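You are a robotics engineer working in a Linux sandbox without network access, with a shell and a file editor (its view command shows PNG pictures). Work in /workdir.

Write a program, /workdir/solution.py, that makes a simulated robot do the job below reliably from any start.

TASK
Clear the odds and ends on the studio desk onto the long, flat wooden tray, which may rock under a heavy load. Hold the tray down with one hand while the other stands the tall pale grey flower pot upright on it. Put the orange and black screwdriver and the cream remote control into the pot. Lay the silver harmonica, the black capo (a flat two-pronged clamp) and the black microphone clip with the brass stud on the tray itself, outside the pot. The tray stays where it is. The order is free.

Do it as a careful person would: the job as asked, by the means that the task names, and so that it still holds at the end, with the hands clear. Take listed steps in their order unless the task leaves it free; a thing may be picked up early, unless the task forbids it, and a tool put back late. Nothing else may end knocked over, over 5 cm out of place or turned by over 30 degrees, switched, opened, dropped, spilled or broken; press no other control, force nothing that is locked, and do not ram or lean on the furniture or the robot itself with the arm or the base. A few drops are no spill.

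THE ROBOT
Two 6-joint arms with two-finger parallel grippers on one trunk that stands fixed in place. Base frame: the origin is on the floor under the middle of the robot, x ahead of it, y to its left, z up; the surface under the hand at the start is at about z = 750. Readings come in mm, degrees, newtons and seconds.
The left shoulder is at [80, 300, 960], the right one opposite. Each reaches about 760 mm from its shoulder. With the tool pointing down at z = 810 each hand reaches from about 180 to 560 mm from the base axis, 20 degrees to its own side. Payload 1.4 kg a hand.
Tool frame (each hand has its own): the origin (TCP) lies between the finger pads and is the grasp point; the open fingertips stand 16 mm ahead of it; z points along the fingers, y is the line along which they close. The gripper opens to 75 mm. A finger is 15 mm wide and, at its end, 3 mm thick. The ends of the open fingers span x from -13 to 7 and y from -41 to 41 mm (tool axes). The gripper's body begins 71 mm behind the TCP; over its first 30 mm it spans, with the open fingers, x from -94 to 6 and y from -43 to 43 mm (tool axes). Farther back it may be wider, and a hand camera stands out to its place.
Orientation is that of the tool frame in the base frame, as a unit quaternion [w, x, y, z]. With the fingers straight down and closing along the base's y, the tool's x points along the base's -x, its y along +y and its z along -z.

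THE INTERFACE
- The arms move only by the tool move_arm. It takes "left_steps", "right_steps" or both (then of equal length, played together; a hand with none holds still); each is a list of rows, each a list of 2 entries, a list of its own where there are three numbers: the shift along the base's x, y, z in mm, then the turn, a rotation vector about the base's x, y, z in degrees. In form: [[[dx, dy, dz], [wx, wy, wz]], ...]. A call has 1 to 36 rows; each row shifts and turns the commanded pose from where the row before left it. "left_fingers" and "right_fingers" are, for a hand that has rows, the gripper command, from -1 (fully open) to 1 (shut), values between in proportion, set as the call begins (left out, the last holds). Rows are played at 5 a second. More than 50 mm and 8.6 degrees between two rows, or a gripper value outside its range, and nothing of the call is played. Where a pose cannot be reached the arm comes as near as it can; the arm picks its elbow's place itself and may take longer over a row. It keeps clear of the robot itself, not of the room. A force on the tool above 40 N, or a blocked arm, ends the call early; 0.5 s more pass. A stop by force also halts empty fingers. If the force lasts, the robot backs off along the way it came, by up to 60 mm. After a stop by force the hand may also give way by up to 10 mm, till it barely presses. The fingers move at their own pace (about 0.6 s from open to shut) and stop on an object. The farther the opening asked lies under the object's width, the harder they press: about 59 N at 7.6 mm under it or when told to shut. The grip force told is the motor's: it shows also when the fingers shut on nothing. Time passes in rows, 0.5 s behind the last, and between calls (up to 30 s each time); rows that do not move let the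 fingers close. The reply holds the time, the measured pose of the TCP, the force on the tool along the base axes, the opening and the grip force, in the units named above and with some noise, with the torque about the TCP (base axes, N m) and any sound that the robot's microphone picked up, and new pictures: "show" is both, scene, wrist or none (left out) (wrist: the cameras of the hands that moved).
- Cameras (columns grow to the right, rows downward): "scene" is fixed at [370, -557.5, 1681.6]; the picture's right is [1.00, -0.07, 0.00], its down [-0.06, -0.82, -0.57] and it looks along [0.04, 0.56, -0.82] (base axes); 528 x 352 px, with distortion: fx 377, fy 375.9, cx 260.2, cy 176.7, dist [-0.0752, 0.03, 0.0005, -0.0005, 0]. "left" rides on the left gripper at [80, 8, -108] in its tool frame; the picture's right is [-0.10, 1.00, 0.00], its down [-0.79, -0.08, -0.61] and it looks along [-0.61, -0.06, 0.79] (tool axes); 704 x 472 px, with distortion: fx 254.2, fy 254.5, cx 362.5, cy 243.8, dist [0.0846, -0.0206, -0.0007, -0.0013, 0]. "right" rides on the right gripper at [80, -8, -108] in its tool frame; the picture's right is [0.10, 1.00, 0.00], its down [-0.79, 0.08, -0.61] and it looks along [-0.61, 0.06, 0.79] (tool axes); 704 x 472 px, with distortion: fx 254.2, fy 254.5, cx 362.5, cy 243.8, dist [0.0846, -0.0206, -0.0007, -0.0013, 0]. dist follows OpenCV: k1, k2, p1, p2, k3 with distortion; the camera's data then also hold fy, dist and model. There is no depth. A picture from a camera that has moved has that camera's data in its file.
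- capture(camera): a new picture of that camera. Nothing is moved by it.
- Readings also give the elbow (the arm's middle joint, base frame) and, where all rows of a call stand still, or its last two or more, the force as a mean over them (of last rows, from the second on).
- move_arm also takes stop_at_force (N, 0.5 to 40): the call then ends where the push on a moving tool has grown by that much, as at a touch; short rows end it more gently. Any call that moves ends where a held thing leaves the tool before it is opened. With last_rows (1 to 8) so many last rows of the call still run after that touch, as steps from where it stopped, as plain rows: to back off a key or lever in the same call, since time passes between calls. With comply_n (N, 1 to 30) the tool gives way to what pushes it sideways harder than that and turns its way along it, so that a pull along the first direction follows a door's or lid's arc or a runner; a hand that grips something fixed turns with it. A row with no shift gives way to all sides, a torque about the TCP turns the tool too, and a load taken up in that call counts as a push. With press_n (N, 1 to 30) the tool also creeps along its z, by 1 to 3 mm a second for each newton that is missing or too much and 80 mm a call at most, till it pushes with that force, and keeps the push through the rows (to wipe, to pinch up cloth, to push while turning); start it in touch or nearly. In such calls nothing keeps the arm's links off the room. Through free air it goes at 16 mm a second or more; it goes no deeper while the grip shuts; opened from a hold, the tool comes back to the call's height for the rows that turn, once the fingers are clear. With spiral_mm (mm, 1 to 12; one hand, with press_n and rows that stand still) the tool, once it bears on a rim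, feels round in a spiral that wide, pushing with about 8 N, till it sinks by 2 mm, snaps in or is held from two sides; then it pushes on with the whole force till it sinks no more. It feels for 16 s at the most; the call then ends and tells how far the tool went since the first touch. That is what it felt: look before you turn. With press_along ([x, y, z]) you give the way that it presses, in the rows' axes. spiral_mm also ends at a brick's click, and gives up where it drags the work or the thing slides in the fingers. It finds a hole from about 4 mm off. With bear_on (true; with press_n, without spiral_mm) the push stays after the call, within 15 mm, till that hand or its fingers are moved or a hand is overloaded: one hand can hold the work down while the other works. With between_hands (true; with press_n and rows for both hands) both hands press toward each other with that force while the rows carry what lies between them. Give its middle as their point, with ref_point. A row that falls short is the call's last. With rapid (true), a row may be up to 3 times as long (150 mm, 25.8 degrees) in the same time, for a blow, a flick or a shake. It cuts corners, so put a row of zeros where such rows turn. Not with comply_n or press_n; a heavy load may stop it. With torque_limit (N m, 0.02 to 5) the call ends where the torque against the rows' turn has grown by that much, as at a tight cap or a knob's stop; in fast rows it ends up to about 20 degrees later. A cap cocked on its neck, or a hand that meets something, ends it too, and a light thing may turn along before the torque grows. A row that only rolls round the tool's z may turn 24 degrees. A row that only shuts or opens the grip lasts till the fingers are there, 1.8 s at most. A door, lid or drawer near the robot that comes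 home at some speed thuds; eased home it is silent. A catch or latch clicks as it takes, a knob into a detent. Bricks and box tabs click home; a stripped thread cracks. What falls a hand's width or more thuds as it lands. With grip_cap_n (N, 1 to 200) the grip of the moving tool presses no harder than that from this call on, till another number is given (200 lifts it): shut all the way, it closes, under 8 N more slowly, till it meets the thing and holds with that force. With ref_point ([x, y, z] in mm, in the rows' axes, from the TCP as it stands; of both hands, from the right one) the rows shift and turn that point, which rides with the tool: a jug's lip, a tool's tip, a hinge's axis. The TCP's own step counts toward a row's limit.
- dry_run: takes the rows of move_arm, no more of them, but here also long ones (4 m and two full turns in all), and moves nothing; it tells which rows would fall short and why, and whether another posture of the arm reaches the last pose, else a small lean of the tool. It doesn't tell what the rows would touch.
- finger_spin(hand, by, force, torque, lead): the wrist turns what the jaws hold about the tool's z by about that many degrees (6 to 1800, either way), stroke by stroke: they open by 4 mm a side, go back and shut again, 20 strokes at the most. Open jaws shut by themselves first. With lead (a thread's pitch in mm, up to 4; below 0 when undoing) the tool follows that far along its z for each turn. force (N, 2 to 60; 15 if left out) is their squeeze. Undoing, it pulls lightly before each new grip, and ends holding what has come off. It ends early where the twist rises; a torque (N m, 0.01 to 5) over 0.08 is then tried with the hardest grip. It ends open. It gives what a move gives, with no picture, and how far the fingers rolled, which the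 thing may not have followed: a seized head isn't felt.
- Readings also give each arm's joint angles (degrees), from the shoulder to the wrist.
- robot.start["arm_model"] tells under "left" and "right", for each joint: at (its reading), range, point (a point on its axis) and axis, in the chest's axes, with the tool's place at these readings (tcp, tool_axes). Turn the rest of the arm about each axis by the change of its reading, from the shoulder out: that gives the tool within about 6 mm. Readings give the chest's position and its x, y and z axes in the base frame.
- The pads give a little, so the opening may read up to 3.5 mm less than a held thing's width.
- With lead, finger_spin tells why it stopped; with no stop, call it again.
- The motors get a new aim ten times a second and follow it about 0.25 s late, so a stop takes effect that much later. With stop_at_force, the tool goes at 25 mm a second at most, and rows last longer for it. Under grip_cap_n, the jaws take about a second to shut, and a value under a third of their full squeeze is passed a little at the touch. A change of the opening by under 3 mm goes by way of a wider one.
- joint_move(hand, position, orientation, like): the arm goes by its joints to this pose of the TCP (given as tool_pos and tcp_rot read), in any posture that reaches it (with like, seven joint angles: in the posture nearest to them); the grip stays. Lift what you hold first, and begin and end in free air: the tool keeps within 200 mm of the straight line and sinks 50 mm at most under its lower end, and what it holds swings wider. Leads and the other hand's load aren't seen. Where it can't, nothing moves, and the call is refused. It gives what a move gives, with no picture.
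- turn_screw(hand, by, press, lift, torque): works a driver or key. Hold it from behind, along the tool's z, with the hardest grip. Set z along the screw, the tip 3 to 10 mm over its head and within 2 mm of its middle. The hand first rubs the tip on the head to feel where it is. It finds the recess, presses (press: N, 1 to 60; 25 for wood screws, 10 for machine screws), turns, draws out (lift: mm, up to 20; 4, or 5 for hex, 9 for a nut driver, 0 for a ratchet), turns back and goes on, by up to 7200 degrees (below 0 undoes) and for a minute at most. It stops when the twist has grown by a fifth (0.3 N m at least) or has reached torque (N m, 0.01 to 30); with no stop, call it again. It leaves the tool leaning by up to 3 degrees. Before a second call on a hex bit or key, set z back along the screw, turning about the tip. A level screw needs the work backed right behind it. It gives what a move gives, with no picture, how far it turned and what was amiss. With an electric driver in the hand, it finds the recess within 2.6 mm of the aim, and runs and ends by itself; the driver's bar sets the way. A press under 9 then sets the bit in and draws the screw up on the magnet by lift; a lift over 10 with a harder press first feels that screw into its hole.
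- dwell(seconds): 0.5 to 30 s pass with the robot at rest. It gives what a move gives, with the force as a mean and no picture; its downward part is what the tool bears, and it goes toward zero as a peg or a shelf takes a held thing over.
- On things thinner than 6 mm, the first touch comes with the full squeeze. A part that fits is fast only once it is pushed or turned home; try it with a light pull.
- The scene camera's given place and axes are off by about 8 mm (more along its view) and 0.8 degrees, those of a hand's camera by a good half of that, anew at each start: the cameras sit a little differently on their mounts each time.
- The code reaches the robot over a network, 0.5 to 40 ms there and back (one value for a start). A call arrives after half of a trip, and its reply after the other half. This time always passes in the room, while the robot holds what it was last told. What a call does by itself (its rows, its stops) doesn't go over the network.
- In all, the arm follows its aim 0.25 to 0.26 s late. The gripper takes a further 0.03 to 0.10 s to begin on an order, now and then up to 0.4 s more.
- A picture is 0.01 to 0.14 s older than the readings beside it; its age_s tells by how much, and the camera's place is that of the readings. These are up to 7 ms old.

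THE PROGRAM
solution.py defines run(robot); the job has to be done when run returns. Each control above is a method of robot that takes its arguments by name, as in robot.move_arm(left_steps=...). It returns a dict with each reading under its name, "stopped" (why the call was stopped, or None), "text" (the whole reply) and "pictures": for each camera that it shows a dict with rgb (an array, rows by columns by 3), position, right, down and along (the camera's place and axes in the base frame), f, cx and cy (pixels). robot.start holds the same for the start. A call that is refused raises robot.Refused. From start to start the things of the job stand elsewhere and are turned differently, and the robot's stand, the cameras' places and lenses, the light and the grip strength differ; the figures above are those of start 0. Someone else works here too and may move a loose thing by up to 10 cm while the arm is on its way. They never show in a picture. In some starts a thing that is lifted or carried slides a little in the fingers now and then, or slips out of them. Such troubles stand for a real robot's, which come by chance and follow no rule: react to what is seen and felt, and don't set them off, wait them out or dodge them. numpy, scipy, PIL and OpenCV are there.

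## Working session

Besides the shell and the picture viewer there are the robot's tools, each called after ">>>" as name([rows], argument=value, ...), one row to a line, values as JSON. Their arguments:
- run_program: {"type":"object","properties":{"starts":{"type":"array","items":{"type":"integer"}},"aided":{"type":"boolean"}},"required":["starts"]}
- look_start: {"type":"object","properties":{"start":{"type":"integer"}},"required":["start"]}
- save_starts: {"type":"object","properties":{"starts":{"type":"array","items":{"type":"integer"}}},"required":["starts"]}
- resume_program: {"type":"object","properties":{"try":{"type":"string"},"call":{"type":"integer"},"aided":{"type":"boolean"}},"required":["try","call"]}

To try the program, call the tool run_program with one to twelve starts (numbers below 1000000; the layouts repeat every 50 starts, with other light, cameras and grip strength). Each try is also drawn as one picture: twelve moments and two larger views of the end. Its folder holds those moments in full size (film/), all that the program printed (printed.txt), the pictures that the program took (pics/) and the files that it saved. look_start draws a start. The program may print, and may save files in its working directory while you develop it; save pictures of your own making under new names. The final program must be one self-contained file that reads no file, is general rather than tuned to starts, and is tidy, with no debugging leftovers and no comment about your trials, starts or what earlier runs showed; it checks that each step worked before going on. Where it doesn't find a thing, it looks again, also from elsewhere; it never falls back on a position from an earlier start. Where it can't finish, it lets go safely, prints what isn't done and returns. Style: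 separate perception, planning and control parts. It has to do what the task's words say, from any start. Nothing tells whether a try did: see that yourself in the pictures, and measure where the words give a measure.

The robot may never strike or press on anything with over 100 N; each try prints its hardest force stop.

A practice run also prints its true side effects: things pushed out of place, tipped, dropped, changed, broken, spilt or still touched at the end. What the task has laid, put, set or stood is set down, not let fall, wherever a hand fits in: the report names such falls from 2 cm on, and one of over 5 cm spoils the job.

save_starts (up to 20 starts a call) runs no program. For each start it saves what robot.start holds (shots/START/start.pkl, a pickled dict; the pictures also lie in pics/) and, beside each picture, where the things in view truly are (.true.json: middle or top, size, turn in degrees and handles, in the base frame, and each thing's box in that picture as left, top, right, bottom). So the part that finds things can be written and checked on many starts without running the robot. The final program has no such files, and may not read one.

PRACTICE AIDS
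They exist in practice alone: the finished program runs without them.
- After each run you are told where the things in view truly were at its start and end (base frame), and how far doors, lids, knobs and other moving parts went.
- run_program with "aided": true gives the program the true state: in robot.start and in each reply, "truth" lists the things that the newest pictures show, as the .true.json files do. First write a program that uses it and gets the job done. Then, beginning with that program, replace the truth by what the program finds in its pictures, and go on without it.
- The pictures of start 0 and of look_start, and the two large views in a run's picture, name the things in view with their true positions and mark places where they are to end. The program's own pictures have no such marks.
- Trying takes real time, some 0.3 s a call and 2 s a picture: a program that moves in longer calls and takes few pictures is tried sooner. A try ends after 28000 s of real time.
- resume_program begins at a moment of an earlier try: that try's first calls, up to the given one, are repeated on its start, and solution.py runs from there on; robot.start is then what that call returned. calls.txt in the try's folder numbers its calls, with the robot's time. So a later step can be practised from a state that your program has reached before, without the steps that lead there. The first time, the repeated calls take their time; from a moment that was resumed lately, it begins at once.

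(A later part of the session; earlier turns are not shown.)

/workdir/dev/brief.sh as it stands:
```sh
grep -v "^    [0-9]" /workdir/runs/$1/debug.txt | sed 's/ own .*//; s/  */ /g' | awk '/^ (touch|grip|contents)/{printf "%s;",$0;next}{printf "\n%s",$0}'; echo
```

>>> run_program(starts=[106,160,54,89,93,94,73,59])

```text
start 106: the program ran to its end; ended at 339 s after 116 calls; force stops 0; side effects: none; picture: runs/021_start106/film.png
truly, at the start (base frame, mm): capo middle [574.0, -98.0, 756.0], turned -90.0 degrees; keyboard tray middle [450.0, -60.0, 757.0], turned -90.0 degrees; flower pot middle [620.0, -220.0, 843.0], turned -90.0 degrees; cross screwdriver middle [577.0, 56.0, 765.0], turned -87.0 degrees; remote control middle [386.0, -351.0, 755.0], turned 164.0 degrees; harmonica middle [385.0, 219.0, 760.0], turned -90.0 degrees; microphone clip middle [500.0, 202.0, 765.0], turned -90.0 degrees; fourth a mini keyboard key middle [426.0, 307.0, 767.0], turned to -0.0 degrees (shut 0.0, open 3.0); fourth a sharp mini keyboard key middle [448.0, 297.0, 773.0], turned to -0.0 degrees (shut 0.0, open 3.0); fourth b mini keyboard key middle [429.0, 288.0, 767.0], turned to -0.0 degrees (shut 0.0, open 3.0); fourth g mini keyboard key middle [426.0, 325.0, 767.0], turned to -0.0 degrees (shut 0.0, open 3.0); fourth g sharp mini keyboard key middle [449.0, 315.0, 773.0], turned to -0.0 degrees (shut 0.0, open 3.0); fourth f sharp mini keyboard key middle [450.0, 333.0, 773.0], turned to -0.0 degrees (shut 0.0, open 3.0); fifth c mini keyboard key middle [431.0, 270.0, 767.0], turned to -0.0 degrees (shut 0.0, open 3.0); fourth f mini keyboard key middle [431.0, 344.0, 767.0], turned to -0.0 degrees (shut 0.0, open 3.0); fourth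 e mini keyboard key middle [431.0, 359.0, 767.0], turned to -0.0 degrees (shut 0.0, open 3.0)
truly, at the end (base frame, mm): capo middle [474.0, -10.0, 764.0], turned -90.0 degrees; keyboard tray middle [450.0, -60.0, 757.0], turned -90.0 degrees; flower pot middle [463.0, -171.0, 851.0], turned -80.0 degrees; cross screwdriver middle [454.0, -166.0, 859.0], turned -87.0 degrees; harmonica middle [456.0, 132.0, 768.0], turned 1.0 degrees; microphone clip middle [461.0, 72.0, 773.0], turned -90.0 degrees; fourth g mini keyboard key middle [426.0, 325.0, 767.0], turned to -0.0 degrees (shut 0.0, open 3.0); fourth a mini keyboard key middle [426.0, 307.0, 767.0], turned to -0.0 degrees (shut 0.0, open 3.0); fourth f mini keyboard key middle [431.0, 344.0, 767.0], turned to -0.0 degrees (shut 0.0, open 3.0); fourth e mini keyboard key middle [431.0, 359.0, 767.0], turned to -0.0 degrees (shut 0.0, open 3.0); fourth b mini keyboard key middle [429.0, 288.0, 767.0], turned to -0.0 degrees (shut 0.0, open 3.0); fourth d mini keyboard key middle [428.0, 379.0, 767.0], turned to -0.0 degrees (shut 0.0, open 3.0); fourth g sharp mini keyboard key middle [449.0, 315.0, 773.0], turned to -0.0 degrees (shut 0.0, open 3.0); fourth f sharp mini keyboard key middle [450.0, 333.0, 773.0], turned to -0.0 degrees (shut 0.0, open 3.0); fifth c mini keyboard key middle [431.0, 270.0, 767.0], turned to -0.0 degrees (shut 0.0, open 3.0); fourth a sharp mini keyboard key middle [448.0, 297.0, 773.0], turned to -0.0 degrees (shut 0.0, open 3.0)
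truly, parts that move: fourth a mini keyboard key turns from 0 (shut) to 3 (open) degrees: -0 at the start, -0 to -0 on the way, -0 at the end; fourth a sharp mini keyboard key turns from 0 (shut) to 3 (open) degrees: -0 at the start, -0 to -0 on the way, -0 at the end; fourth b mini keyboard key turns from 0 (shut) to 3 (open) degrees: -0 at the start, -0 to -0 on the way, -0 at the end; fourth g mini keyboard key turns from 0 (shut) to 3 (open) degrees: -0 at the start, -0 to -0 on the way, -0 at the end; fourth g sharp mini keyboard key turns from 0 (shut) to 3 (open) degrees: -0 at the start, -0 to -0 on the way, -0 at the end; fourth f sharp mini keyboard key turns from 0 (shut) to 3 (open) degrees: -0 at the start, -0 to -0 on the way, -0 at the end; fifth c mini keyboard key turns from 0 (shut) to 3 (open) degrees: -0 at the start, -0 to -0 on the way, -0 at the end; fourth f mini keyboard key turns from 0 (shut) to 3 (open) degrees: -0 at the start, -0 to -0 on the way, -0 at the end
All is done.

start 160: the program ran to its end; ended at 403 s after 119 calls; force stops 0; side effects: none; picture: runs/021_start160/film.png
truly, at the start (base frame, mm): capo middle [574.0, -48.0, 756.0], turned -90.0 degrees; keyboard tray middle [450.0, -10.0, 757.0], turned -90.0 degrees; flower pot middle [620.0, -170.0, 843.0], turned -90.0 degrees; cross screwdriver middle [580.0, 100.0, 765.0], turned -90.0 degrees; remote control middle [385.0, -315.0, 755.0], turned 0.0 degrees; harmonica middle [367.0, 341.0, 760.0], turned -93.0 degrees; microphone clip middle [500.0, 252.0, 765.0], turned -90.0 degrees; stop key middle [471.0, -323.0, 779.0], slid to -0.0 (shut 0.0, open 3.0); fifth c mini keyboard key middle [431.0, 320.0, 767.0], turned to -0.0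 degrees (shut 0.0, open 3.0); fourth b mini keyboard key middle [429.0, 338.0, 767.0], turned to -0.0 degrees (shut 0.0, open 3.0); fourth a sharp mini keyboard key middle [448.0, 347.0, 773.0], turned to -0.0 degrees (shut 0.0, open 3.0); play key middle [471.0, -351.0, 779.0], slid to -0.0 (shut 0.0, open 3.0); fourth a mini keyboard key middle [426.0, 357.0, 767.0], turned to -0.0 degrees (shut 0.0, open 3.0); fourth g sharp mini keyboard key middle [449.0, 365.0, 773.0], turned to -0.0 degrees (shut 0.0, open 3.0); fourth g mini keyboard key middle [426.0, 375.0, 767.0], turned to -0.0 degrees (shut 0.0, open 3.0); record key middle [471.0, -379.0, 779.0], slid to -0.0 (shut 0.0, open 3.0)
truly, at the end (base frame, mm): capo middle [463.0, 4.0, 764.0], turned 0.0 degrees; keyboard tray middle [450.0, -10.0, 757.0], turned -90.0 degrees; flower pot middle [471.0, -117.0, 851.0], turned -80.0 degrees; cross screwdriver middle [469.0, -124.0, 862.0], turned 160.0 degrees; harmonica middle [463.0, 87.0, 768.0], turned -143.0 degrees; microphone clip middle [460.0, 162.0, 773.0], turned -89.0 degrees; fourth a mini keyboard key middle [426.0, 357.0, 767.0], turned to -0.0 degrees (shut 0.0, open 3.0); fourth b mini keyboard key middle [429.0, 338.0, 767.0], turned to -0.0 degrees (shut 0.0, open 3.0); fifth c mini keyboard key middle [431.0, 320.0, 767.0], turned to -0.0 degrees (shut 0.0, open 3.0); fourth g mini keyboard key middle [426.0, 375.0, 767.0], turned to -0.0 degrees (shut 0.0, open 3.0); fourth a sharp mini keyboard key middle [448.0, 347.0, 773.0], turned to -0.0 degrees (shut 0.0, open 3.0); fourth f mini keyboard key middle [431.0, 394.0, 767.0], turned to -0.0 degrees (shut 0.0, open 3.0); fourth g sharp mini keyboard key middle [449.0, 365.0, 773.0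], turned to -0.0 degrees (shut 0.0, open 3.0); fourth f sharp mini keyboard key middle [450.0, 383.0, 773.0], turned to -0.0 degrees (shut 0.0, open 3.0); fourth e mini keyboard key middle [431.0, 409.0, 767.0], turned to -0.0 degrees (shut 0.0, open 3.0); fourth d mini keyboard key middle [428.0, 429.0, 767.0], turned to -0.0 degrees (shut 0.0, open 3.0)
truly, parts that move: stop key slides from 0 (shut) to 3 (open) mm: -0 at the start, -0 to -0 on the way, -0 at the end; fifth c mini keyboard key turns from 0 (shut) to 3 (open) degrees: -0 at the start, -0 to -0 on the way, -0 at the end; fourth b mini keyboard key turns from 0 (shut) to 3 (open) degrees: -0 at the start, -0 to -0 on the way, -0 at the end; fourth a sharp mini keyboard key turns from 0 (shut) to 3 (open) degrees: -0 at the start, -0 to -0 on the way, -0 at the end; play key slides from 0 (shut) to 3 (open) mm: -0 at the start, -0 to -0 on the way, -0 at the end; fourth a mini keyboard key turns from 0 (shut) to 3 (open) degrees: -0 at the start, -0 to -0 on the way, -0 at the end; fourth g sharp mini keyboard key turns from 0 (shut) to 3 (open) degrees: -0 at the start, -0 to -0 on the way, -0 at the end; fourth g mini keyboard key turns from 0 (shut) to 3 (open) degrees: -0 at the start, -0 to -0 on the way, -0 at the end
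Setback: the harmonica is no longer where it was
All is done.

start 54: the program ran to its end; ended at 378 s after 129 calls; force stops 0; side effects: none; picture: runs/021_start54/film.png
truly, at the start (base frame, mm): capo middle [624.0, 2.0, 756.0], turned -90.0 degrees; keyboard tray middle [500.0, 40.0, 757.0], turned -90.0 degrees; flower pot middle [670.0, -120.0, 843.0], turned -90.0 degrees; cross screwdriver middle [630.0, 150.0, 765.0], turned -90.0 degrees; remote control middle [450.0, -255.0, 755.0], turned 4.0 degrees; harmonica middle [448.0, 293.0, 760.0], turned 178.0 degrees; microphone clip middle [550.0, 302.0, 765.0], turned -90.0 degrees; fifth c mini keyboard key middle [481.0, 370.0, 767.0], turned to -0.0 degrees (shut 0.0, open 3.0); play key middle [521.0, -301.0, 779.0], slid to -0.0 (shut 0.0, open 3.0); record key middle [521.0, -329.0, 779.0], slid to -0.0 (shut 0.0, open 3.0); stop key middle [521.0, -273.0, 779.0], slid to -0.0 (shut 0.0, open 3.0); fourth b mini keyboard key middle [479.0, 388.0, 767.0], turned to -0.0 degrees (shut 0.0, open 3.0); fourth a mini keyboard key middle [476.0, 407.0, 767.0], turned to -0.0 degrees (shut 0.0, open 3.0); fourth a sharp mini keyboard key middle [498.0, 397.0, 773.0], turned to -0.0 degrees (shut 0.0, open 3.0); fourth g mini keyboard key middle [476.0, 425.0, 767.0], turned to -0.0 degrees (shut 0.0, open 3.0); fourth g sharp mini keyboard key middle [499.0, 415.0, 773.0], turned to -0.0 degrees (shut 0.0, open 3.0)
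truly, at the end (base frame, mm): capo middle [516.0, 129.0, 764.0], turned -90.0 degrees; keyboard tray middle [500.0, 40.0, 757.0], turned -90.0 degrees; flower pot middle [512.0, -69.0, 851.0], turned -78.0 degrees; cross screwdriver middle [479.0, -43.0, 865.0], turned -65.0 degrees; harmonica middle [508.0, 60.0, 768.0], turned 177.0 degrees; microphone clip middle [502.0, 213.0, 773.0], turned -93.0 degrees; fifth c mini keyboard key middle [481.0, 370.0, 767.0], turned to -0.0 degrees (shut 0.0, open 3.0); fourth b mini keyboard key middle [479.0, 388.0, 767.0], turned to -0.0 degrees (shut 0.0, open 3.0); fourth a mini keyboard key middle [476.0, 407.0, 767.0], turned to -0.0 degrees (shut 0.0, open 3.0); fourth g mini keyboard key middle [476.0, 425.0, 767.0], turned to -0.0 degrees (shut 0.0, open 3.0); fourth a sharp mini keyboard key middle [498.0, 397.0, 773.0], turned to -0.0 degrees (shut 0.0, open 3.0); third c piano key middle [364.0, 325.0, 669.0], turned to -0.0 degrees (shut 0.0, open 4.0); second b piano key middle [364.0, 346.0, 669.0], turned to -0.0 degrees (shut 0.0, open 4.0); third d piano key middle [356.0, 300.0, 668.0], turned to -0.0 degrees (shut 0.0, open 4.0); third c sharp piano key middle [406.0, 312.0, 682.0], turned to -0.0 degrees (shut 0.0, open 4.0); fourth g sharp mini keyboard key middle [499.0, 415.0, 773.0], turned to -0.0 degrees (shut 0.0, open 3.0)
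truly, parts that move: fifth c mini keyboard key turns from 0 (shut) to 3 (open) degrees: -0 at the start, -0 to -0 on the way, -0 at the end; play key slides from 0 (shut) to 3 (open) mm: -0 at the start, -0 to -0 on the way, -0 at the end; record key slides from 0 (shut) to 3 (open) mm: -0 at the start, -0 to -0 on the way, -0 at the end; stop key slides from 0 (shut) to 3 (open) mm: -0 at the start, -0 to -0 on the way, -0 at the end; fourth b mini keyboard key turns from 0 (shut) to 3 (open) degrees: -0 at the start, -0 to -0 on the way, -0 at the end; fourth a mini keyboard key turns from 0 (shut) to 3 (open) degrees: -0 at the start, -0 to -0 on the way, -0 at the end; fourth a sharp mini keyboard key turns from 0 (shut) to 3 (open) degrees: -0 at the start, -0 to -0 on the way, -0 at the end; fourth g mini keyboard key turns from 0 (shut) to 3 (open) degrees: -0 at the start, -0 to -0 on the way, -0 at the end
Setback: there is no room for the harmonica
All is done.

start 89: the program ran to its end; ended at 345 s after 111 calls; force stops 0; side effects: none; picture: runs/021_start89/film.png
truly, at the start (base frame, mm): capo middle [624.0, 2.0, 756.0], turned -90.0 degrees; keyboard tray middle [474.0, 16.0, 757.0], turned 95.0 degrees; flower pot middle [670.0, -120.0, 843.0], turned -90.0 degrees; cross screwdriver middle [628.0, 215.0, 765.0], turned 94.0 degrees; remote control middle [427.0, -310.0, 755.0], turned -159.0 degrees; harmonica middle [435.0, 319.0, 760.0], turned -90.0 degrees; microphone clip middle [520.0, 284.0, 765.0], turned -93.0 degrees; fifth c mini keyboard key middle [481.0, 370.0, 767.0], turned to -0.0 degrees (shut 0.0, open 3.0); play key middle [521.0, -301.0, 779.0], slid to -0.0 (shut 0.0, open 3.0); stop key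 middle [521.0, -273.0, 779.0], slid to -0.0 (shut 0.0, open 3.0); record key middle [521.0, -329.0, 779.0], slid to -0.0 (shut 0.0, open 3.0); fourth b mini keyboard key middle [479.0, 388.0, 767.0], turned to -0.0 degrees (shut 0.0, open 3.0); fourth a mini keyboard key middle [476.0, 407.0, 767.0], turned to -0.0 degrees (shut 0.0, open 3.0); fourth a sharp mini keyboard key middle [498.0, 397.0, 773.0], turned to -0.0 degrees (shut 0.0, open 3.0); fourth g mini keyboard key middle [476.0, 425.0, 767.0], turned to -0.0 degrees (shut 0.0, open 3.0); fourth g sharp mini keyboard key middle [499.0, 415.0, 773.0], turned to -0.0 degrees (shut 0.0, open 3.0)
truly, at the end (base frame, mm): capo middle [451.0, 78.0, 764.0], turned -90.0 degrees; keyboard tray middle [474.0, 16.0, 757.0], turned 95.0 degrees; flower pot middle [470.0, -101.0, 851.0], turned -79.0 degrees; cross screwdriver middle [477.0, -105.0, 854.0], turned -145.0 degrees; harmonica middle [467.0, 13.0, 768.0], turned 2.0 degrees; microphone clip middle [450.0, 178.0, 773.0], turned -93.0 degrees; fifth c mini keyboard key middle [483.0, 370.0, 767.0], turned to -0.0 degrees (shut 0.0, open 3.0); fourth b mini keyboard key middle [481.0, 387.0, 767.0], turned to -0.0 degrees (shut 0.0, open 3.0); fourth a mini keyboard key middle [478.0, 407.0, 767.0], turned to -0.0 degrees (shut 0.0, open 3.0); fourth g mini keyboard key middle [479.0, 425.0, 767.0], turned to -0.0 degrees (shut 0.0, open 3.0); fourth a sharp mini keyboard key middle [501.0, 397.0, 773.0], turned to -0.0 degrees (shut 0.0, open 3.0); third c piano key middle [364.0, 325.0, 669.0], turned to -0.0 degrees (shut 0.0, open 4.0); second b piano key middle [364.0, 346.0, 669.0], turned to -0.0 degrees (shut 0.0, open 4.0); third c sharp piano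 key middle [406.0, 312.0, 682.0], turned to -0.0 degrees (shut 0.0, open 4.0); third d piano key middle [356.0, 300.0, 668.0], turned to -0.0 degrees (shut 0.0, open 4.0); second a sharp piano key middle [406.0, 359.0, 682.0], turned to -0.0 degrees (shut 0.0, open 4.0)
truly, parts that move: fifth c mini keyboard key turns from 0 (shut) to 3 (open) degrees: -0 at the start, -0 to -0 on the way, -0 at the end; play key slides from 0 (shut) to 3 (open) mm: -0 at the start, -0 to -0 on the way, -0 at the end; stop key slides from 0 (shut) to 3 (open) mm: -0 at the start, -0 to -0 on the way, -0 at the end; record key slides from 0 (shut) to 3 (open) mm: -0 at the start, -0 to -0 on the way, -0 at the end; fourth b mini keyboard key turns from 0 (shut) to 3 (open) degrees: -0 at the start, -0 to -0 on the way, -0 at the end; fourth a mini keyboard key turns from 0 (shut) to 3 (open) degrees: -0 at the start, -0 to -0 on the way, -0 at the end; fourth a sharp mini keyboard key turns from 0 (shut) to 3 (open) degrees: -0 at the start, -0 to -0 on the way, -0 at the end; fourth g mini keyboard key turns from 0 (shut) to 3 (open) degrees: -0 at the start, -0 to -0 on the way, -0 at the end
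All is done.

start 93: the program ran to its end; ended at 427 s after 140 calls; force stops 0; side effects: none; picture: runs/021_start93/film.png
truly, at the start (base frame, mm): capo middle [624.0, 2.0, 756.0], turned -90.0 degrees; keyboard tray middle [500.0, 40.0, 757.0], turned -90.0 degrees; flower pot middle [670.0, -120.0, 843.0], turned -90.0 degrees; cross screwdriver middle [630.0, 150.0, 765.0], turned -90.0 degrees; remote control middle [428.0, -341.0, 755.0], turned -14.0 degrees; harmonica middle [435.0, 319.0, 760.0], turned -90.0 degrees; microphone clip middle [621.0, 301.0, 765.0], turned 87.0 degrees; play key middle [521.0, -301.0, 779.0], slid to -0.0 (shut 0.0, open 3.0); record key middle [521.0, -329.0, 779.0], slid to -0.0 (shut 0.0, open 3.0); stop key middle [521.0, -273.0, 779.0], slid to -0.0 (shut 0.0, open 3.0); fifth c mini keyboard key middle [481.0, 370.0, 767.0], turned to -0.0 degrees (shut 0.0, open 3.0); fourth b mini keyboard key middle [479.0, 388.0, 767.0], turned to -0.0 degrees (shut 0.0, open 3.0); fourth a mini keyboard key middle [476.0, 407.0, 767.0], turned to -0.0 degrees (shut 0.0, open 3.0); fourth a sharp mini keyboard key middle [498.0, 397.0, 773.0], turned to -0.0 degrees (shut 0.0, open 3.0); fourth g mini keyboard key middle [476.0, 425.0, 767.0], turned to -0.0 degrees (shut 0.0, open 3.0); fourth g sharp mini keyboard key middle [499.0, 415.0, 773.0], turned to -0.0 degrees (shut 0.0, open 3.0)
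truly, at the end (base frame, mm): capo middle [519.0, 134.0, 764.0], turned -90.0 degrees; keyboard tray middle [500.0, 40.0, 757.0], turned -90.0 degrees; flower pot middle [512.0, -66.0, 851.0], turned -79.0 degrees; cross screwdriver middle [504.0, -37.0, 860.0], turned -50.0 degrees; remote control middle [508.0, -36.0, 816.0], turned 9.0 degrees; harmonica middle [511.0, 58.0, 768.0], turned 0.0 degrees; microphone clip middle [495.0, 208.0, 773.0], turned 88.0 degrees; fifth c mini keyboard key middle [481.0, 370.0, 767.0], turned to -0.0 degrees (shut 0.0, open 3.0); fourth b mini keyboard key middle [479.0, 388.0, 767.0], turned to -0.0 degrees (shut 0.0, open 3.0); fourth a mini keyboard key middle [476.0, 407.0, 767.0], turned to -0.0 degrees (shut 0.0, open 3.0); fourth g mini keyboard key middle [476.0, 425.0, 767.0], turned to -0.0 degrees (shut 0.0, open 3.0); fourth a sharp mini keyboard key middle [498.0, 397.0, 773.0], turned to -0.0 degrees (shut 0.0, open 3.0); third c piano key middle [364.0, 325.0, 669.0], turned to -0.0 degrees (shut 0.0, open 4.0); second b piano key middle [364.0, 346.0, 669.0], turned to -0.0 degrees (shut 0.0, open 4.0); third d piano key middle [356.0, 300.0, 668.0], turned to -0.0 degrees (shut 0.0, open 4.0); third c sharp piano key middle [406.0, 312.0, 682.0], turned to -0.0 degrees (shut 0.0, open 4.0)
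truly, parts that move: play key slides from 0 (shut) to 3 (open) mm: -0 at the start, -0 to -0 on the way, -0 at the end; record key slides from 0 (shut) to 3 (open) mm: -0 at the start, -0 to -0 on the way, -0 at the end; stop key slides from 0 (shut) to 3 (open) mm: -0 at the start, -0 to -0 on the way, -0 at the end; fifth c mini keyboard key turns from 0 (shut) to 3 (open) degrees: -0 at the start, -0 to -0 on the way, -0 at the end; fourth b mini keyboard key turns from 0 (shut) to 3 (open) degrees: -0 at the start, -0 to -0 on the way, -0 at the end; fourth a mini keyboard key turns from 0 (shut) to 3 (open) degrees: -0 at the start, -0 to -0 on the way, -0 at the end; fourth a sharp mini keyboard key turns from 0 (shut) to 3 (open) degrees: -0 at the start, -0 to -0 on the way, -0 at the end; fourth g mini keyboard key turns from 0 (shut) to 3 (open) degrees: -0 at the start, -0 to -0 on the way, -0 at the end
Setback: the screwdriver is caught on the pot's rim
All is done.

start 94: the program ran to its end; ended at 332 s after 114 calls; force stops 0; side effects: none; picture: runs/021_start94/film.png
truly, at the start (base frame, mm): capo middle [574.0, 2.0, 756.0], turned -90.0 degrees; keyboard tray middle [450.0, 40.0, 757.0], turned -90.0 degrees; flower pot middle [620.0, -120.0, 843.0], turned -90.0 degrees; cross screwdriver middle [580.0, 150.0, 765.0], turned -90.0 degrees; remote control middle [391.0, -312.0, 755.0], turned -13.0 degrees; harmonica middle [408.0, 313.0, 760.0], turned 3.0 degrees; microphone clip middle [622.0, 293.0, 773.0], turned 65.0 degrees; play key middle [471.0, -301.0, 779.0], slid to -0.0 (shut 0.0, open 3.0); record key middle [471.0, -329.0, 779.0], slid to -0.0 (shut 0.0, open 3.0); stop key middle [471.0,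 -273.0, 779.0], slid to -0.0 (shut 0.0, open 3.0); fifth c mini keyboard key middle [431.0, 370.0, 767.0], turned to -0.0 degrees (shut 0.0, open 3.0); fourth b mini keyboard key middle [429.0, 388.0, 767.0], turned to -0.0 degrees (shut 0.0, open 3.0); fourth a sharp mini keyboard key middle [448.0, 397.0, 773.0], turned to -0.0 degrees (shut 0.0, open 3.0); fourth a mini keyboard key middle [426.0, 407.0, 767.0], turned to -0.0 degrees (shut 0.0, open 3.0); arm key middle [522.0, -301.0, 779.0], slid to -0.0 (shut 0.0, open 3.0); rewind key middle [522.0, -329.0, 779.0], slid to -0.0 (shut 0.0, open 3.0)
truly, at the end (base frame, mm): capo middle [453.0, 101.0, 764.0], turned -90.0 degrees; keyboard tray middle [450.0, 40.0, 757.0], turned -90.0 degrees; flower pot middle [468.0, -69.0, 851.0], turned -75.0 degrees; cross screwdriver middle [468.0, -70.0, 862.0], turned -149.0 degrees; harmonica middle [463.0, 219.0, 768.0], turned 4.0 degrees; microphone clip middle [479.0, 177.0, 773.0], turned 97.0 degrees; fifth c mini keyboard key middle [431.0, 370.0, 767.0], turned to -0.0 degrees (shut 0.0, open 3.0); fourth b mini keyboard key middle [429.0, 388.0, 767.0], turned to -0.0 degrees (shut 0.0, open 3.0); fourth a mini keyboard key middle [426.0, 407.0, 767.0], turned to -0.0 degrees (shut 0.0, open 3.0); fourth a sharp mini keyboard key middle [448.0, 397.0, 773.0], turned to -0.0 degrees (shut 0.0, open 3.0); fourth g mini keyboard key middle [426.0, 425.0, 767.0], turned to -0.0 degrees (shut 0.0, open 3.0); fourth g sharp mini keyboard key middle [449.0, 415.0, 773.0], turned to -0.0 degrees (shut 0.0, open 3.0); fourth f mini keyboard key middle [431.0, 444.0, 767.0], turned to -0.0 degrees (shut 0.0, open 3.0); fourth f sharp mini keyboard key middle [450.0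, 433.0, 773.0], turned to -0.0 degrees (shut 0.0, open 3.0); fourth e mini keyboard key middle [431.0, 459.0, 767.0], turned to -0.0 degrees (shut 0.0, open 3.0); fourth d mini keyboard key middle [428.0, 479.0, 767.0], turned to -0.0 degrees (shut 0.0, open 3.0)
truly, parts that move: play key slides from 0 (shut) to 3 (open) mm: -0 at the start, -0 to -0 on the way, -0 at the end; record key slides from 0 (shut) to 3 (open) mm: -0 at the start, -0 to -0 on the way, -0 at the end; stop key slides from 0 (shut) to 3 (open) mm: -0 at the start, -0 to -0 on the way, -0 at the end; fifth c mini keyboard key turns from 0 (shut) to 3 (open) degrees: -0 at the start, -0 to -0 on the way, -0 at the end; fourth b mini keyboard key turns from 0 (shut) to 3 (open) degrees: -0 at the start, -0 to -0 on the way, -0 at the end; fourth a sharp mini keyboard key turns from 0 (shut) to 3 (open) degrees: -0 at the start, -0 to -0 on the way, -0 at the end; fourth a mini keyboard key turns from 0 (shut) to 3 (open) degrees: -0 at the start, -0 to -0 on the way, -0 at the end; arm key slides from 0 (shut) to 3 (open) mm: -0 at the start, -0 to -0 on the way, -0 at the end
All is done.

start 73: the program ran to its end; ended at 323 s after 116 calls; force stops 0; side effects: none; picture: runs/021_start73/film.png
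truly, at the start (base frame, mm): capo middle [574.0, 2.0, 756.0], turned -90.0 degrees; keyboard tray middle [443.0, 38.0, 757.0], turned -88.0 degrees; flower pot middle [620.0, -120.0, 843.0], turned -90.0 degrees; cross screwdriver middle [580.0, 150.0, 765.0], turned -90.0 degrees; remote control middle [370.0, -260.0, 755.0], turned -179.0 degrees; harmonica middle [393.0, 315.0, 760.0], turned 13.0 degrees; microphone clip middle [500.0, 302.0, 765.0], turned -90.0 degrees; play key middle [471.0, -301.0, 779.0], slid to -0.0 (shut 0.0, open 3.0); stop key middle [471.0, -273.0, 779.0], slid to -0.0 (shut 0.0, open 3.0); record key middle [471.0, -329.0, 779.0], slid to -0.0 (shut 0.0, open 3.0); fifth c mini keyboard key middle [431.0, 370.0, 767.0], turned to -0.0 degrees (shut 0.0, open 3.0); fourth b mini keyboard key middle [429.0, 388.0, 767.0], turned to -0.0 degrees (shut 0.0, open 3.0); fourth a sharp mini keyboard key middle [448.0, 397.0, 773.0], turned to -0.0 degrees (shut 0.0, open 3.0); fourth a mini keyboard key middle [426.0, 407.0, 767.0], turned to -0.0 degrees (shut 0.0, open 3.0); arm key middle [522.0, -301.0, 779.0], slid to -0.0 (shut 0.0, open 3.0); solo key middle [522.0, -273.0, 779.0], slid to -0.0 (shut 0.0, open 3.0)
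truly, at the end (base frame, mm): capo middle [460.0, 75.0, 764.0], turned -90.0 degrees; keyboard tray middle [443.0, 38.0, 757.0], turned -88.0 degrees; flower pot middle [466.0, -69.0, 851.0], turned -79.0 degrees; cross screwdriver middle [472.0, -72.0, 854.0], turned -125.0 degrees; harmonica middle [433.0, 229.0, 771.0], turned 0.0 degrees; microphone clip middle [453.0, 168.0, 773.0], turned -90.0 degrees; fifth c mini keyboard key middle [431.0, 370.0, 767.0], turned to -0.0 degrees (shut 0.0, open 3.0); fourth b mini keyboard key middle [429.0, 388.0, 767.0], turned to -0.0 degrees (shut 0.0, open 3.0); fourth a mini keyboard key middle [426.0, 407.0, 767.0], turned to -0.0 degrees (shut 0.0, open 3.0); fourth a sharp mini keyboard key middle [448.0, 397.0, 773.0], turned to -0.0 degrees (shut 0.0, open 3.0); fourth g mini keyboard key middle [426.0, 425.0, 767.0], turned to -0.0 degrees (shut 0.0, open 3.0); fourth g sharp mini keyboard key middle [449.0, 415.0, 773.0], turned to -0.0 degrees (shut 0.0, open 3.0); fourth f mini keyboard key middle [431.0, 444.0, 767.0], turned to -0.0 degrees (shut 0.0, open 3.0); fourth f sharp mini keyboard key middle [450.0, 433.0, 773.0], turned to -0.0 degrees (shut 0.0, open 3.0); fourth e mini keyboard key middle [431.0, 459.0, 767.0], turned to -0.0 degrees (shut 0.0, open 3.0); third d sharp piano key middle [356.0, 288.0, 682.0], turned to -0.0 degrees (shut 0.0, open 4.0)
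truly, parts that move: play key slides from 0 (shut) to 3 (open) mm: -0 at the start, -0 to -0 on the way, -0 at the end; stop key slides from 0 (shut) to 3 (open) mm: -0 at the start, -0 to -0 on the way, -0 at the end; record key slides from 0 (shut) to 3 (open) mm: -0 at the start, -0 to -0 on the way, -0 at the end; fifth c mini keyboard key turns from 0 (shut) to 3 (open) degrees: -0 at the start, -0 to -0 on the way, -0 at the end; fourth b mini keyboard key turns from 0 (shut) to 3 (open) degrees: -0 at the start, -0 to -0 on the way, -0 at the end; fourth a sharp mini keyboard key turns from 0 (shut) to 3 (open) degrees: -0 at the start, -0 to -0 on the way, -0 at the end; fourth a mini keyboard key turns from 0 (shut) to 3 (open) degrees: -0 at the start, -0 to -0 on the way, -0 at the end; arm key slides from 0 (shut) to 3 (open) mm: -0 at the start, -0 to -0 on the way, -0 at the end
All is done.

start 59: the program ran to its end; ended at 317 s after 114 calls; force stops 0; side effects: none; picture: runs/021_start59/film.png
truly, at the start (base frame, mm): capo middle [524.0, -48.0, 756.0], turned -90.0 degrees; keyboard tray middle [400.0, -10.0, 757.0], turned -90.0 degrees; flower pot middle [570.0, -170.0, 843.0], turned -90.0 degrees; cross screwdriver middle [528.0, 144.0, 765.0], turned 89.0 degrees; remote control middle [335.0, -315.0, 755.0], turned 0.0 degrees; harmonica middle [335.0, 269.0, 760.0], turned -90.0 degrees; microphone clip middle [450.0, 252.0, 765.0], turned -90.0 degrees; stop key middle [421.0, -323.0, 779.0], slid to -0.0 (shut 0.0, open 3.0); play key middle [421.0, -351.0, 779.0], slid to -0.0 (shut 0.0, open 3.0); fifth c mini keyboard key middle [381.0, 320.0, 767.0], turned to -0.0 degrees (shut 0.0, open 3.0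); fourth a sharp mini keyboard key middle [398.0, 347.0, 773.0], turned to -0.0 degrees (shut 0.0, open 3.0); fourth b mini keyboard key middle [379.0, 338.0, 767.0], turned to -0.0 degrees (shut 0.0, open 3.0); fourth g sharp mini keyboard key middle [399.0, 365.0, 773.0], turned to -0.0 degrees (shut 0.0, open 3.0); solo key middle [472.0, -323.0, 779.0], slid to -0.0 (shut 0.0, open 3.0); fourth a mini keyboard key middle [376.0, 357.0, 767.0], turned to -0.0 degrees (shut 0.0, open 3.0); record key middle [421.0, -379.0, 779.0], slid to -0.0 (shut 0.0, open 3.0)
truly, at the end (base frame, mm): capo middle [399.0, 25.0, 764.0], turned -92.0 degrees; keyboard tray middle [400.0, -10.0, 757.0], turned -90.0 degrees; flower pot middle [419.0, -115.0, 851.0], turned -78.0 degrees; cross screwdriver middle [395.0, -103.0, 861.0], turned -105.0 degrees; remote control middle [421.0, -114.0, 792.0], turned -36.0 degrees; harmonica middle [405.0, 180.0, 768.0], turned 1.0 degrees; microphone clip middle [408.0, 110.0, 773.0], turned -105.0 degrees; fourth b mini keyboard key middle [381.0, 337.0, 767.0], turned to -0.0 degrees (shut 0.0, open 3.0); fourth a mini keyboard key middle [378.0, 357.0, 767.0], turned to -0.0 degrees (shut 0.0, open 3.0); fifth c mini keyboard key middle [383.0, 320.0, 767.0], turned to -0.0 degrees (shut 0.0, open 3.0); fourth g mini keyboard key middle [378.0, 375.0, 767.0], turned to -0.0 degrees (shut 0.0, open 3.0); fourth a sharp mini keyboard key middle [401.0, 347.0, 773.0], turned to -0.0 degrees (shut 0.0, open 3.0); fourth g sharp mini keyboard key middle [401.0, 365.0, 773.0], turned to -0.0 degrees (shut 0.0, open 3.0); fourth f mini keyboard key middle [382.0, 393.0, 767.0], turned to -0.0 degrees (shut 0.0, open 3.0); fourth f sharp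 mini keyboard key middle [402.0, 383.0, 773.0], turned to -0.0 degrees (shut 0.0, open 3.0); fourth e mini keyboard key middle [383.0, 409.0, 767.0], turned to -0.0 degrees (shut 0.0, open 3.0)
truly, parts that move: stop key slides from 0 (shut) to 3 (open) mm: -0 at the start, -0 to -0 on the way, -0 at the end; play key slides from 0 (shut) to 3 (open) mm: -0 at the start, -0 to -0 on the way, -0 at the end; fifth c mini keyboard key turns from 0 (shut) to 3 (open) degrees: -0 at the start, -0 to -0 on the way, -0 at the end; fourth a sharp mini keyboard key turns from 0 (shut) to 3 (open) degrees: -0 at the start, -0 to -0 on the way, -0 at the end; fourth b mini keyboard key turns from 0 (shut) to 3 (open) degrees: -0 at the start, -0 to -0 on the way, -0 at the end; fourth g sharp mini keyboard key turns from 0 (shut) to 3 (open) degrees: -0 at the start, -0 to -0 on the way, -0 at the end; solo key slides from 0 (shut) to 3 (open) mm: -0 at the start, -0 to -0 on the way, -0 at the end; fourth a mini keyboard key turns from 0 (shut) to 3 (open) degrees: -0 at the start, -0 to -0 on the way, -0 at the end
All is done.
```

```bash
cd /workdir/dev && for s in 73 54 93 89 59 160; do echo "== $s"; sh brief.sh 021_start$s | tail -n +9 | cut -c1-150; done
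```

```text
== 73
tray [439.9 37.3 1.8 344.7] -1
plan harmonica (-110, 2.2) left 2.2 w28 o58 skew0 [385 314 767 y14 l17 t0] 7.9s
 find harmonica [401.4 318.1 15.7] q0.69 v0 pic 8 touch 1.0; grip 27.5 of 28; touch 4.5;
 find harmonica [436.4 230.5 1.6] q0.69 v0 pic 23
plan clip (-110, 2.2) left 1.8 w55 o75 skew0 [498 305 766 y-90 l0 t0] 1.3s
 find clip [497.2 308.3 0. ] q0.84 v0 pic 24 touch 1.8; grip 54.3 of 55; touch 3.7;
 find clip [450. 174.4 0.2] q0.81 v0 pic 39
plan capo (-110, 2.2) right 0.7 w9 o30 skew0 [551 -12 771 y77 l12 t-16] 3.6s
 find capo [571.5 3. -1.6] q0.77 v0 pic 41 touch -3.1; grip 7.5 of 9; touch 0.2;
 find capo [455.9 75.6 -0.5] q0.83 v0 pic 56
plan pot (-110, 2.2) right 1.9 w9 o52 skew0 [588 -57 915 y25 l42 t0] 1.9s touch 2.3;
 find pot [ 617.4 -117.6 0. ] q0.80 v0 pic 62 grip 9.2 of 9; touch 9.3;
 find pot [465.4 -68.8 0. ] q0.81 v0 pic 78 contents 0.000 0.004;
plan remote (-110, 2.2) right 2.6 w34 o60 skew0 [368 -297 769 y-89 l18 t-4] 6.9s
 find remote [ 367.5 -260.1 91.5] q0.87 v0 pic 79 touch -1.4; grip 33.6 of 34;
 find pot [465.5 -68.5 0. ] q0.84 v0 pic 94 contents 0.000 0.158;
plan screwdriver (-110, 2.2) left 2.7 w32 o58 skew0 [577 223 771 y88 l-24 t-8] 6.3s
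 find screwdriver [578.2 141.9 269.1] q0.77 v0 pic 96 touch 2.1; grip 33.4 of 32;
 find pot [465.2 -66.7 0. ] q0.70 v0 pic 115 contents 0.060 0.185;
All is done.
== 54
tray [497. 40.2 -0.2 395. ] -1
 (ahead) capo (-110, 2.2) None 7.1s
 (ahead) capo (-110, 2.2) None 3.9s
 (ahead) clip (-110, 2.2) None 24.1s
 (ahead) clip (-110, 2.2) None 26.9s
 (ahead) capo (-110, 2.2) None 3.0s
 (ahead) capo (-110, 2.2) None 3.4s
 (ahead) capo (-110, 2.2) None 10.4s
 (ahead) capo (-110, 2.2) None 3.6s
plan clip (-110, 2.2) left 1.4 w52 o65 skew0 [541 305 769 y-1 l12 t-4] 3.2s
 find clip [547.7 312. -4. ] q0.73 v0 pic 8 touch 1.6; grip 49.7 of 52; touch 1.3;
 find clip [498.8 221.5 -3.9] q0.76 v0 pic 23
 (ahead) capo (-110, 2.2) None 3.8s
 (ahead) capo (-110, 2.2) None 1.0s
plan capo (-110, 2.2) left 0.3 w9 o30 skew0 [599 -10 771 y77 l0 t-24] 1.2s
 find capo [621.7 -1.5 -1.6] q0.75 v0 pic 24 touch 0.8; grip 7.9 of 9; touch 2.7;
 find capo [513.1 130.4 -0.3] q0.74 v0 pic 39
plan harmonica (-110, 2.2) left 1.6 w28 o46 skew0 [439 293 768 y0 l12 t-4] 5.3s
 find harmonica [448.1 292.9 175.9] q0.73 v0 pic 40 touch 2.2; grip 27.5 of 28;
Setback: there is no room for the harmonica touch 2.0;
 find harmonica [448.2 294.9 -4. ] q0.77 v0 pic 55
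plan harmonica (-110, 2.2) left 1.5 w28 o46 skew0 [412 297 767 y-3 l12 t0] 3.8s
 find harmonica [450.4 293.2 -3. ] q0.71 v0 pic 56 touch 1.7; grip 27.4 of 28; touch 1.5;
 find harmonica [517. 57.1 -2.7] q0.70 v0 pic 71
plan pot (-110, 2.2) right 1.4 w9 o52 skew0 [679 -189 915 y10 l48 t0] 2.1s touch 0.9;
 find pot [ 670. -121.1 0. ] q0.85 v0 pic 76 grip 9.8 of 9; touch 2.1;
 find pot [513.1 -68. 0. ] q0.75 v0 pic 92 contents 0.000 0.006;
plan remote (-110, 2.2) right 1.8 w34 o60 skew0 [442 -218 771 y93 l18 t-8] 11.0s
 find remote [ 447.1 -256.2 93.6] q0.83 v0 pic 93 touch -1.7; grip 33.3 of 34;
 find pot [513.2 -69.6 0. ] q0.58 v0 pic 108 contents 0.000 0.163;
plan screwdriver (-110, 2.2) left 2.3 w32 o58 skew0 [625 218 775 y87 l-18 t-16] 4.5s
 find screwdriver [627.9 140.5 269.5] q0.75 v0 pic 110 touch 3.3; grip 33.1 of 32;
 find pot [512.9 -64.5 0. ] q0.65 v0 pic 128 contents 0.031 0.229;
All is done.
== 93
tray [500.4 40.5 -0.3 397.7] -1
 (ahead) capo (-110, 2.2) None 5.1s
 (ahead) capo (-110, 2.2) None 2.4s
 (ahead) clip (-110, 2.2) None 7.5s
 (ahead) clip (-110, 2.2) None 7.4s
 (ahead) capo (-110, 2.2) None 3.3s
 (ahead) capo (-110, 2.2) None 3.7s
 (ahead) capo (-110, 2.2) None 5.2s
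 (ahead) capo (-110, 2.2) None 2.0s
plan clip (-110, 2.2) left 1.5 w52 o75 skew0 [615 303 772 y2 l29 t-8] 3.0s
 find clip [624.9 294.6 180.7] q0.70 v0 pic 8 touch 3.8; grip 52.5 of 52; touch -1.0;
 find clip [ 485.9 202.6 -179.6] q0.71 v0 pic 23
 (ahead) capo (-110, 2.2) None 5.4s
 (ahead) capo (-110, 2.2) None 1.1s
plan capo (-110, 2.2) right 0.1 w9 o30 skew0 [602 -14 773 y77 l18 t-24] 2.2s
 find capo [622.6 -2.5 -1.5] q0.75 v0 pic 25 touch -4.1; grip 8.1 of 9; touch 0.4;
 find capo [519.5 135.6 -1.3] q0.78 v0 pic 41
plan harmonica (-110, 2.2) left 2.4 w28 o58 skew0 [439 323 767 y-90 l18 t0] 9.6s
 find harmonica [435.1 314.5 90.3] q0.71 v0 pic 43 touch -0.6; grip 27.3 of 28; touch -0.1;
 find harmonica [ 513.8 56.4 -179.7] q0.69 v0 pic 58
plan pot (-110, 2.2) right 1.4 w9 o52 skew0 [679 -188 915 y10 l48 t0] 2.9s touch -0.0;
 find pot [ 675.1 -118.4 0. ] q0.82 v0 pic 63 grip 9.5 of 9; touch 6.1;
 find pot [518.5 -65. 0. ] q0.72 v0 pic 79 contents 0.000 0.005;
plan remote (-110, 2.2) right 1.8 w34 o49 skew0 [436 -301 770 y76 l-12 t-8] 10.2s
 find remote [ 427.7 -343. 75. ] q0.91 v0 pic 80 touch 3.0; grip 33.9 of 34;
 find pot [516.4 -65. 0. ] q0.79 v0 pic 95 contents 0.000 0.126;
plan screwdriver (-110, 2.2) left 2.1 w32 o58 skew0 [629 224 778 y87 l-24 t-24] 3.5s
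 find screwdriver [630.9 141.3 269.1] q0.72 v0 pic 97 touch 3.0; grip 32.7 of 32;
Setback: the screwdriver is caught on the pot's rim touch 1.8;
 find pot [516.4 -61.9 0. ] q0.76 v0 pic 118 contents 0.000 0.125;
 find pot [516.9 -64.6 0. ] q0.72 v0 pic 119 contents 0.000 0.129;
 find screwdriver [632. 146.2 -88.6] q0.77 v0 pic 121
plan screwdriver (-110, 2.2) left 1.9 w32 o58 skew0 [625 228 777 y-88 l29 t20] 1.5s
 find screwdriver [632.1 141.7 -88.2] q0.70 v0 pic 122 touch 3.1; grip 32.8 of 32;
 find pot [516.4 -62.6 0. ] q0.71 v0 pic 139 contents 0.031 0.141;
All is done.
== 89
tray [476.9 14.4 4.4 398.6] 1
 (ahead) capo (-110, 2.2) None 7.5s
 (ahead) capo (-110, 2.2) None 5.9s
 (ahead) clip (-110, 2.2) None 28.5s
 (ahead) clip (-110, 2.2) None 26.5s
 (ahead) capo (-110, 2.2) None 1.9s
 (ahead) clip (-110, 2.2) None 23.0s
 (ahead) capo (-110, 2.2) None 10.4s
 (ahead) capo (-110, 2.2) None 3.3s
plan clip (-110, 2.2) left 1.8 w55 o75 skew0 [522 286 766 y-96 l-6 t0] 1.8s
 find clip [522.8 290. -3.2] q0.83 v0 pic 8 touch 6.2; grip 54.4 of 55; touch 4.2;
 find clip [451.6 182.2 -3.3] q0.82 v0 pic 23
 (ahead) capo (-110, 2.2) None 4.4s
 (ahead) capo (-110, 2.2) None 3.5s
plan capo (-110, 2.2) left 0.4 w9 o30 skew0 [606 -11 772 y75 l-6 t-24] 0.8s
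 find capo [630.2 2.8 -3.2] q0.71 v0 pic 24 touch 3.5; grip 8.2 of 9; touch 3.0;
 find capo [451.4 76.1 -3. ] q0.85 v0 pic 39
plan harmonica (-110, 2.2) left 2.1 w28 o58 skew0 [437 296 767 y-90 l18 t0] 7.8s
 find harmonica [435.9 316.9 90.4] q0.76 v0 pic 40 touch 4.8; grip 27.5 of 28; touch 3.2;
 find harmonica [ 467.2 11. -176.5] q0.71 v0 pic 55
plan pot (-110, 2.2) right 1.4 w9 o52 skew0 [682 -190 915 y10 l48 t0] 1.5s touch 4.1;
 find pot [ 675.3 -113.4 0. ] q0.70 v0 pic 60 grip 11.1 of 9; touch -3.5;
 find pot [ 470.5 -100. 0. ] q0.74 v0 pic 76 contents 0.000 0.000;
plan remote (-110, 2.2) right 2.6 w34 o60 skew0 [411 -268 769 y-68 l12 t-4] 7.6s
 find remote [ 429.8 -318.5 111.6] q0.90 v0 pic 77 touch 0.2; grip 33.5 of 34;
 find pot [ 471.1 -101.6 0. ] q0.72 v0 pic 91 contents 0.000 0.148;
plan screwdriver (-110, 2.2) left 1.6 w32 o58 skew0 [631 148 779 y-84 l0 t28] 4.7s
 find screwdriver [633.7 224.8 93.4] q0.72 v0 pic 93 touch 5.6; grip 33.8 of 32;
 find pot [470.3 -98.9 0. ] q0.58 v0 pic 110 contents 0.046 0.204;
All is done.
== 59
tray [397.9 -10.7 -0. 296.2] -1
plan harmonica (-110, 2.2) left 2.4 w28 o58 skew0 [333 274 768 y-88 l0 t-4] 12.9s
 find harmonica [335.6 266.1 90.4] q0.74 v0 pic 8 touch 1.3; grip 27.5 of 28; touch 1.1;
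 find harmonica [ 404.9 180.2 -177.5] q0.68 v0 pic 23
plan clip (-110, 2.2) left 1.7 w55 o75 skew0 [447 248 767 y88 l12 t0] 2.0s
 find clip [448.7 259. 0.6] q0.78 v0 pic 24 touch 0.4; grip 54.2 of 55; touch 1.1;
 find clip [408.6 114.6 -14.4] q0.86 v0 pic 39
plan capo (-110, 2.2) left 0.8 w43 o66 skew12 [523 -40 769 y-79 l29 t4] 4.4s
 find capo [522.7 -49. -1.6] q0.88 v0 pic 40 touch 1.4; grip 43.1 of 43; touch 1.9;
 find capo [395.2 25.9 -2.1] q0.86 v0 pic 55
plan pot (-110, 2.2) right 1.8 w9 o52 skew0 [574 -240 915 y5 l42 t0] 1.1s touch 1.5;
 find pot [ 569.6 -172.6 0. ] q0.72 v0 pic 60 grip 9.2 of 9; touch 6.3;
 find pot [ 418. -113.6 0. ] q0.88 v0 pic 76 contents 0.000 0.000;
plan remote (-110, 2.2) right 2.4 w34 o49 skew0 [332 -278 767 y89 l12 t0] 12.6s
 find remote [ 332.5 -316.8 89.9] q0.88 v0 pic 77 touch 0.2; grip 33.1 of 34;
 find pot [ 418. -111.5 0. ] q0.85 v0 pic 92 contents 0.000 0.136;
plan screwdriver (-110, 2.2) left 2.5 w32 o58 skew0 [523 78 772 y-90 l-6 t12] 4.6s
 find screwdriver [527.8 154. 88.9] q0.77 v0 pic 94 touch 0.7; grip 32.1 of 32;
 find pot [ 418. -110.7 0. ] q0.76 v0 pic 113 contents 0.053 0.184;
All is done.
== 160
tray [453.6 -10.1 0.2 349.2] -1
 find pot [ 627.4 -168.5 0. ] q0.73 v0 pic 8
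 find harmonica [368.3 341.7 89.3] q0.62 v0 pic 10
plan harmonica (-110, 2.2) left 0.3 w28 o38 skew0 [369 320 768 y89 l24 t4] 12.2s
 find harmonica [368.5 355.2 87.3] q0.52 v0 pic 11
Setback: the harmonica is no longer where it was
 find harmonica [368.9 340.1 86. ] q0.72 v0 pic 12
 (ahead) capo (-110, 2.2) None 15.1s
 (ahead) capo (-110, 2.2) None 1.5s
 (ahead) clip (-110, 2.2) None 10.1s
 (ahead) clip (-110, 2.2) None 12.4s
 (ahead) capo (-110, 2.2) None 1.2s
 (ahead) capo (-110, 2.2) None 1.3s
plan clip (-110, 2.2) left 1.8 w55 o75 skew0 [502 254 766 y-93 l-6 t0] 1.8s
 find clip [502.5 260.2 1.4] q0.83 v0 pic 14 touch 3.1; grip 54.4 of 55; touch 6.2;
 find clip [461.7 169.1 1.5] q0.80 v0 pic 29
plan harmonica (-110, 2.2) left 0.6 w28 o46 skew0 [367 312 769 y-94 l-24 t-4] 5.3s
 find harmonica [369.7 341.6 84. ] q0.75 v0 pic 30 touch -0.5; grip 27.3 of 28; touch 1.2;
 find harmonica [468. 82.8 37.6] q0.58 v0 pic 45
plan capo (-110, 2.2) left 0.3 w9 o30 skew0 [560 -51 772 y-102 l29 t20] 3.2s
 find capo [577.1 -50.9 -1.6] q0.85 v0 pic 46 touch 0.8; grip 7.8 of 9; touch 2.4;
 find capo [462.9 2.6 90.8] q0.82 v0 pic 61
plan pot (-110, 2.2) right 1.9 w9 o52 skew0 [603 -103 915 y20 l42 t0] 2.8s touch 0.8;
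 find pot [ 618.1 -170.9 0. ] q0.73 v0 pic 66 grip 9.4 of 9; touch 7.7;
 find pot [ 472.9 -116.5 0. ] q0.68 v0 pic 82 contents 0.000 0.003;
plan remote (-110, 2.2) right 2.7 w34 o60 skew0 [387 -279 767 y90 l12 t0] 9.1s
 find remote [ 386.7 -316.2 89.2] q0.86 v0 pic 83 touch 0.9; grip 33.2 of 34;
 find pot [ 473.4 -116.4 0. ] q0.65 v0 pic 97 contents 0.000 0.153;
plan screwdriver (-110, 2.2) left 2.6 w32 o58 skew0 [583 172 771 y88 l-24 t-8] 4.2s
 find screwdriver [569.8 121.4 269. ] q0.74 v0 pic 99
plan screwdriver (-110, 2.2) left 2.5 w32 o58 skew0 [569 193 768 y89 l-6 t-4] 5.9s
 find screwdriver [571.3 117.6 269. ] q0.73 v0 pic 100 touch 2.8; grip 31.5 of 32;
 find pot [ 473.2 -114.1 0. ] q0.58 v0 pic 118 contents 0.061 0.201;
All is done.
```

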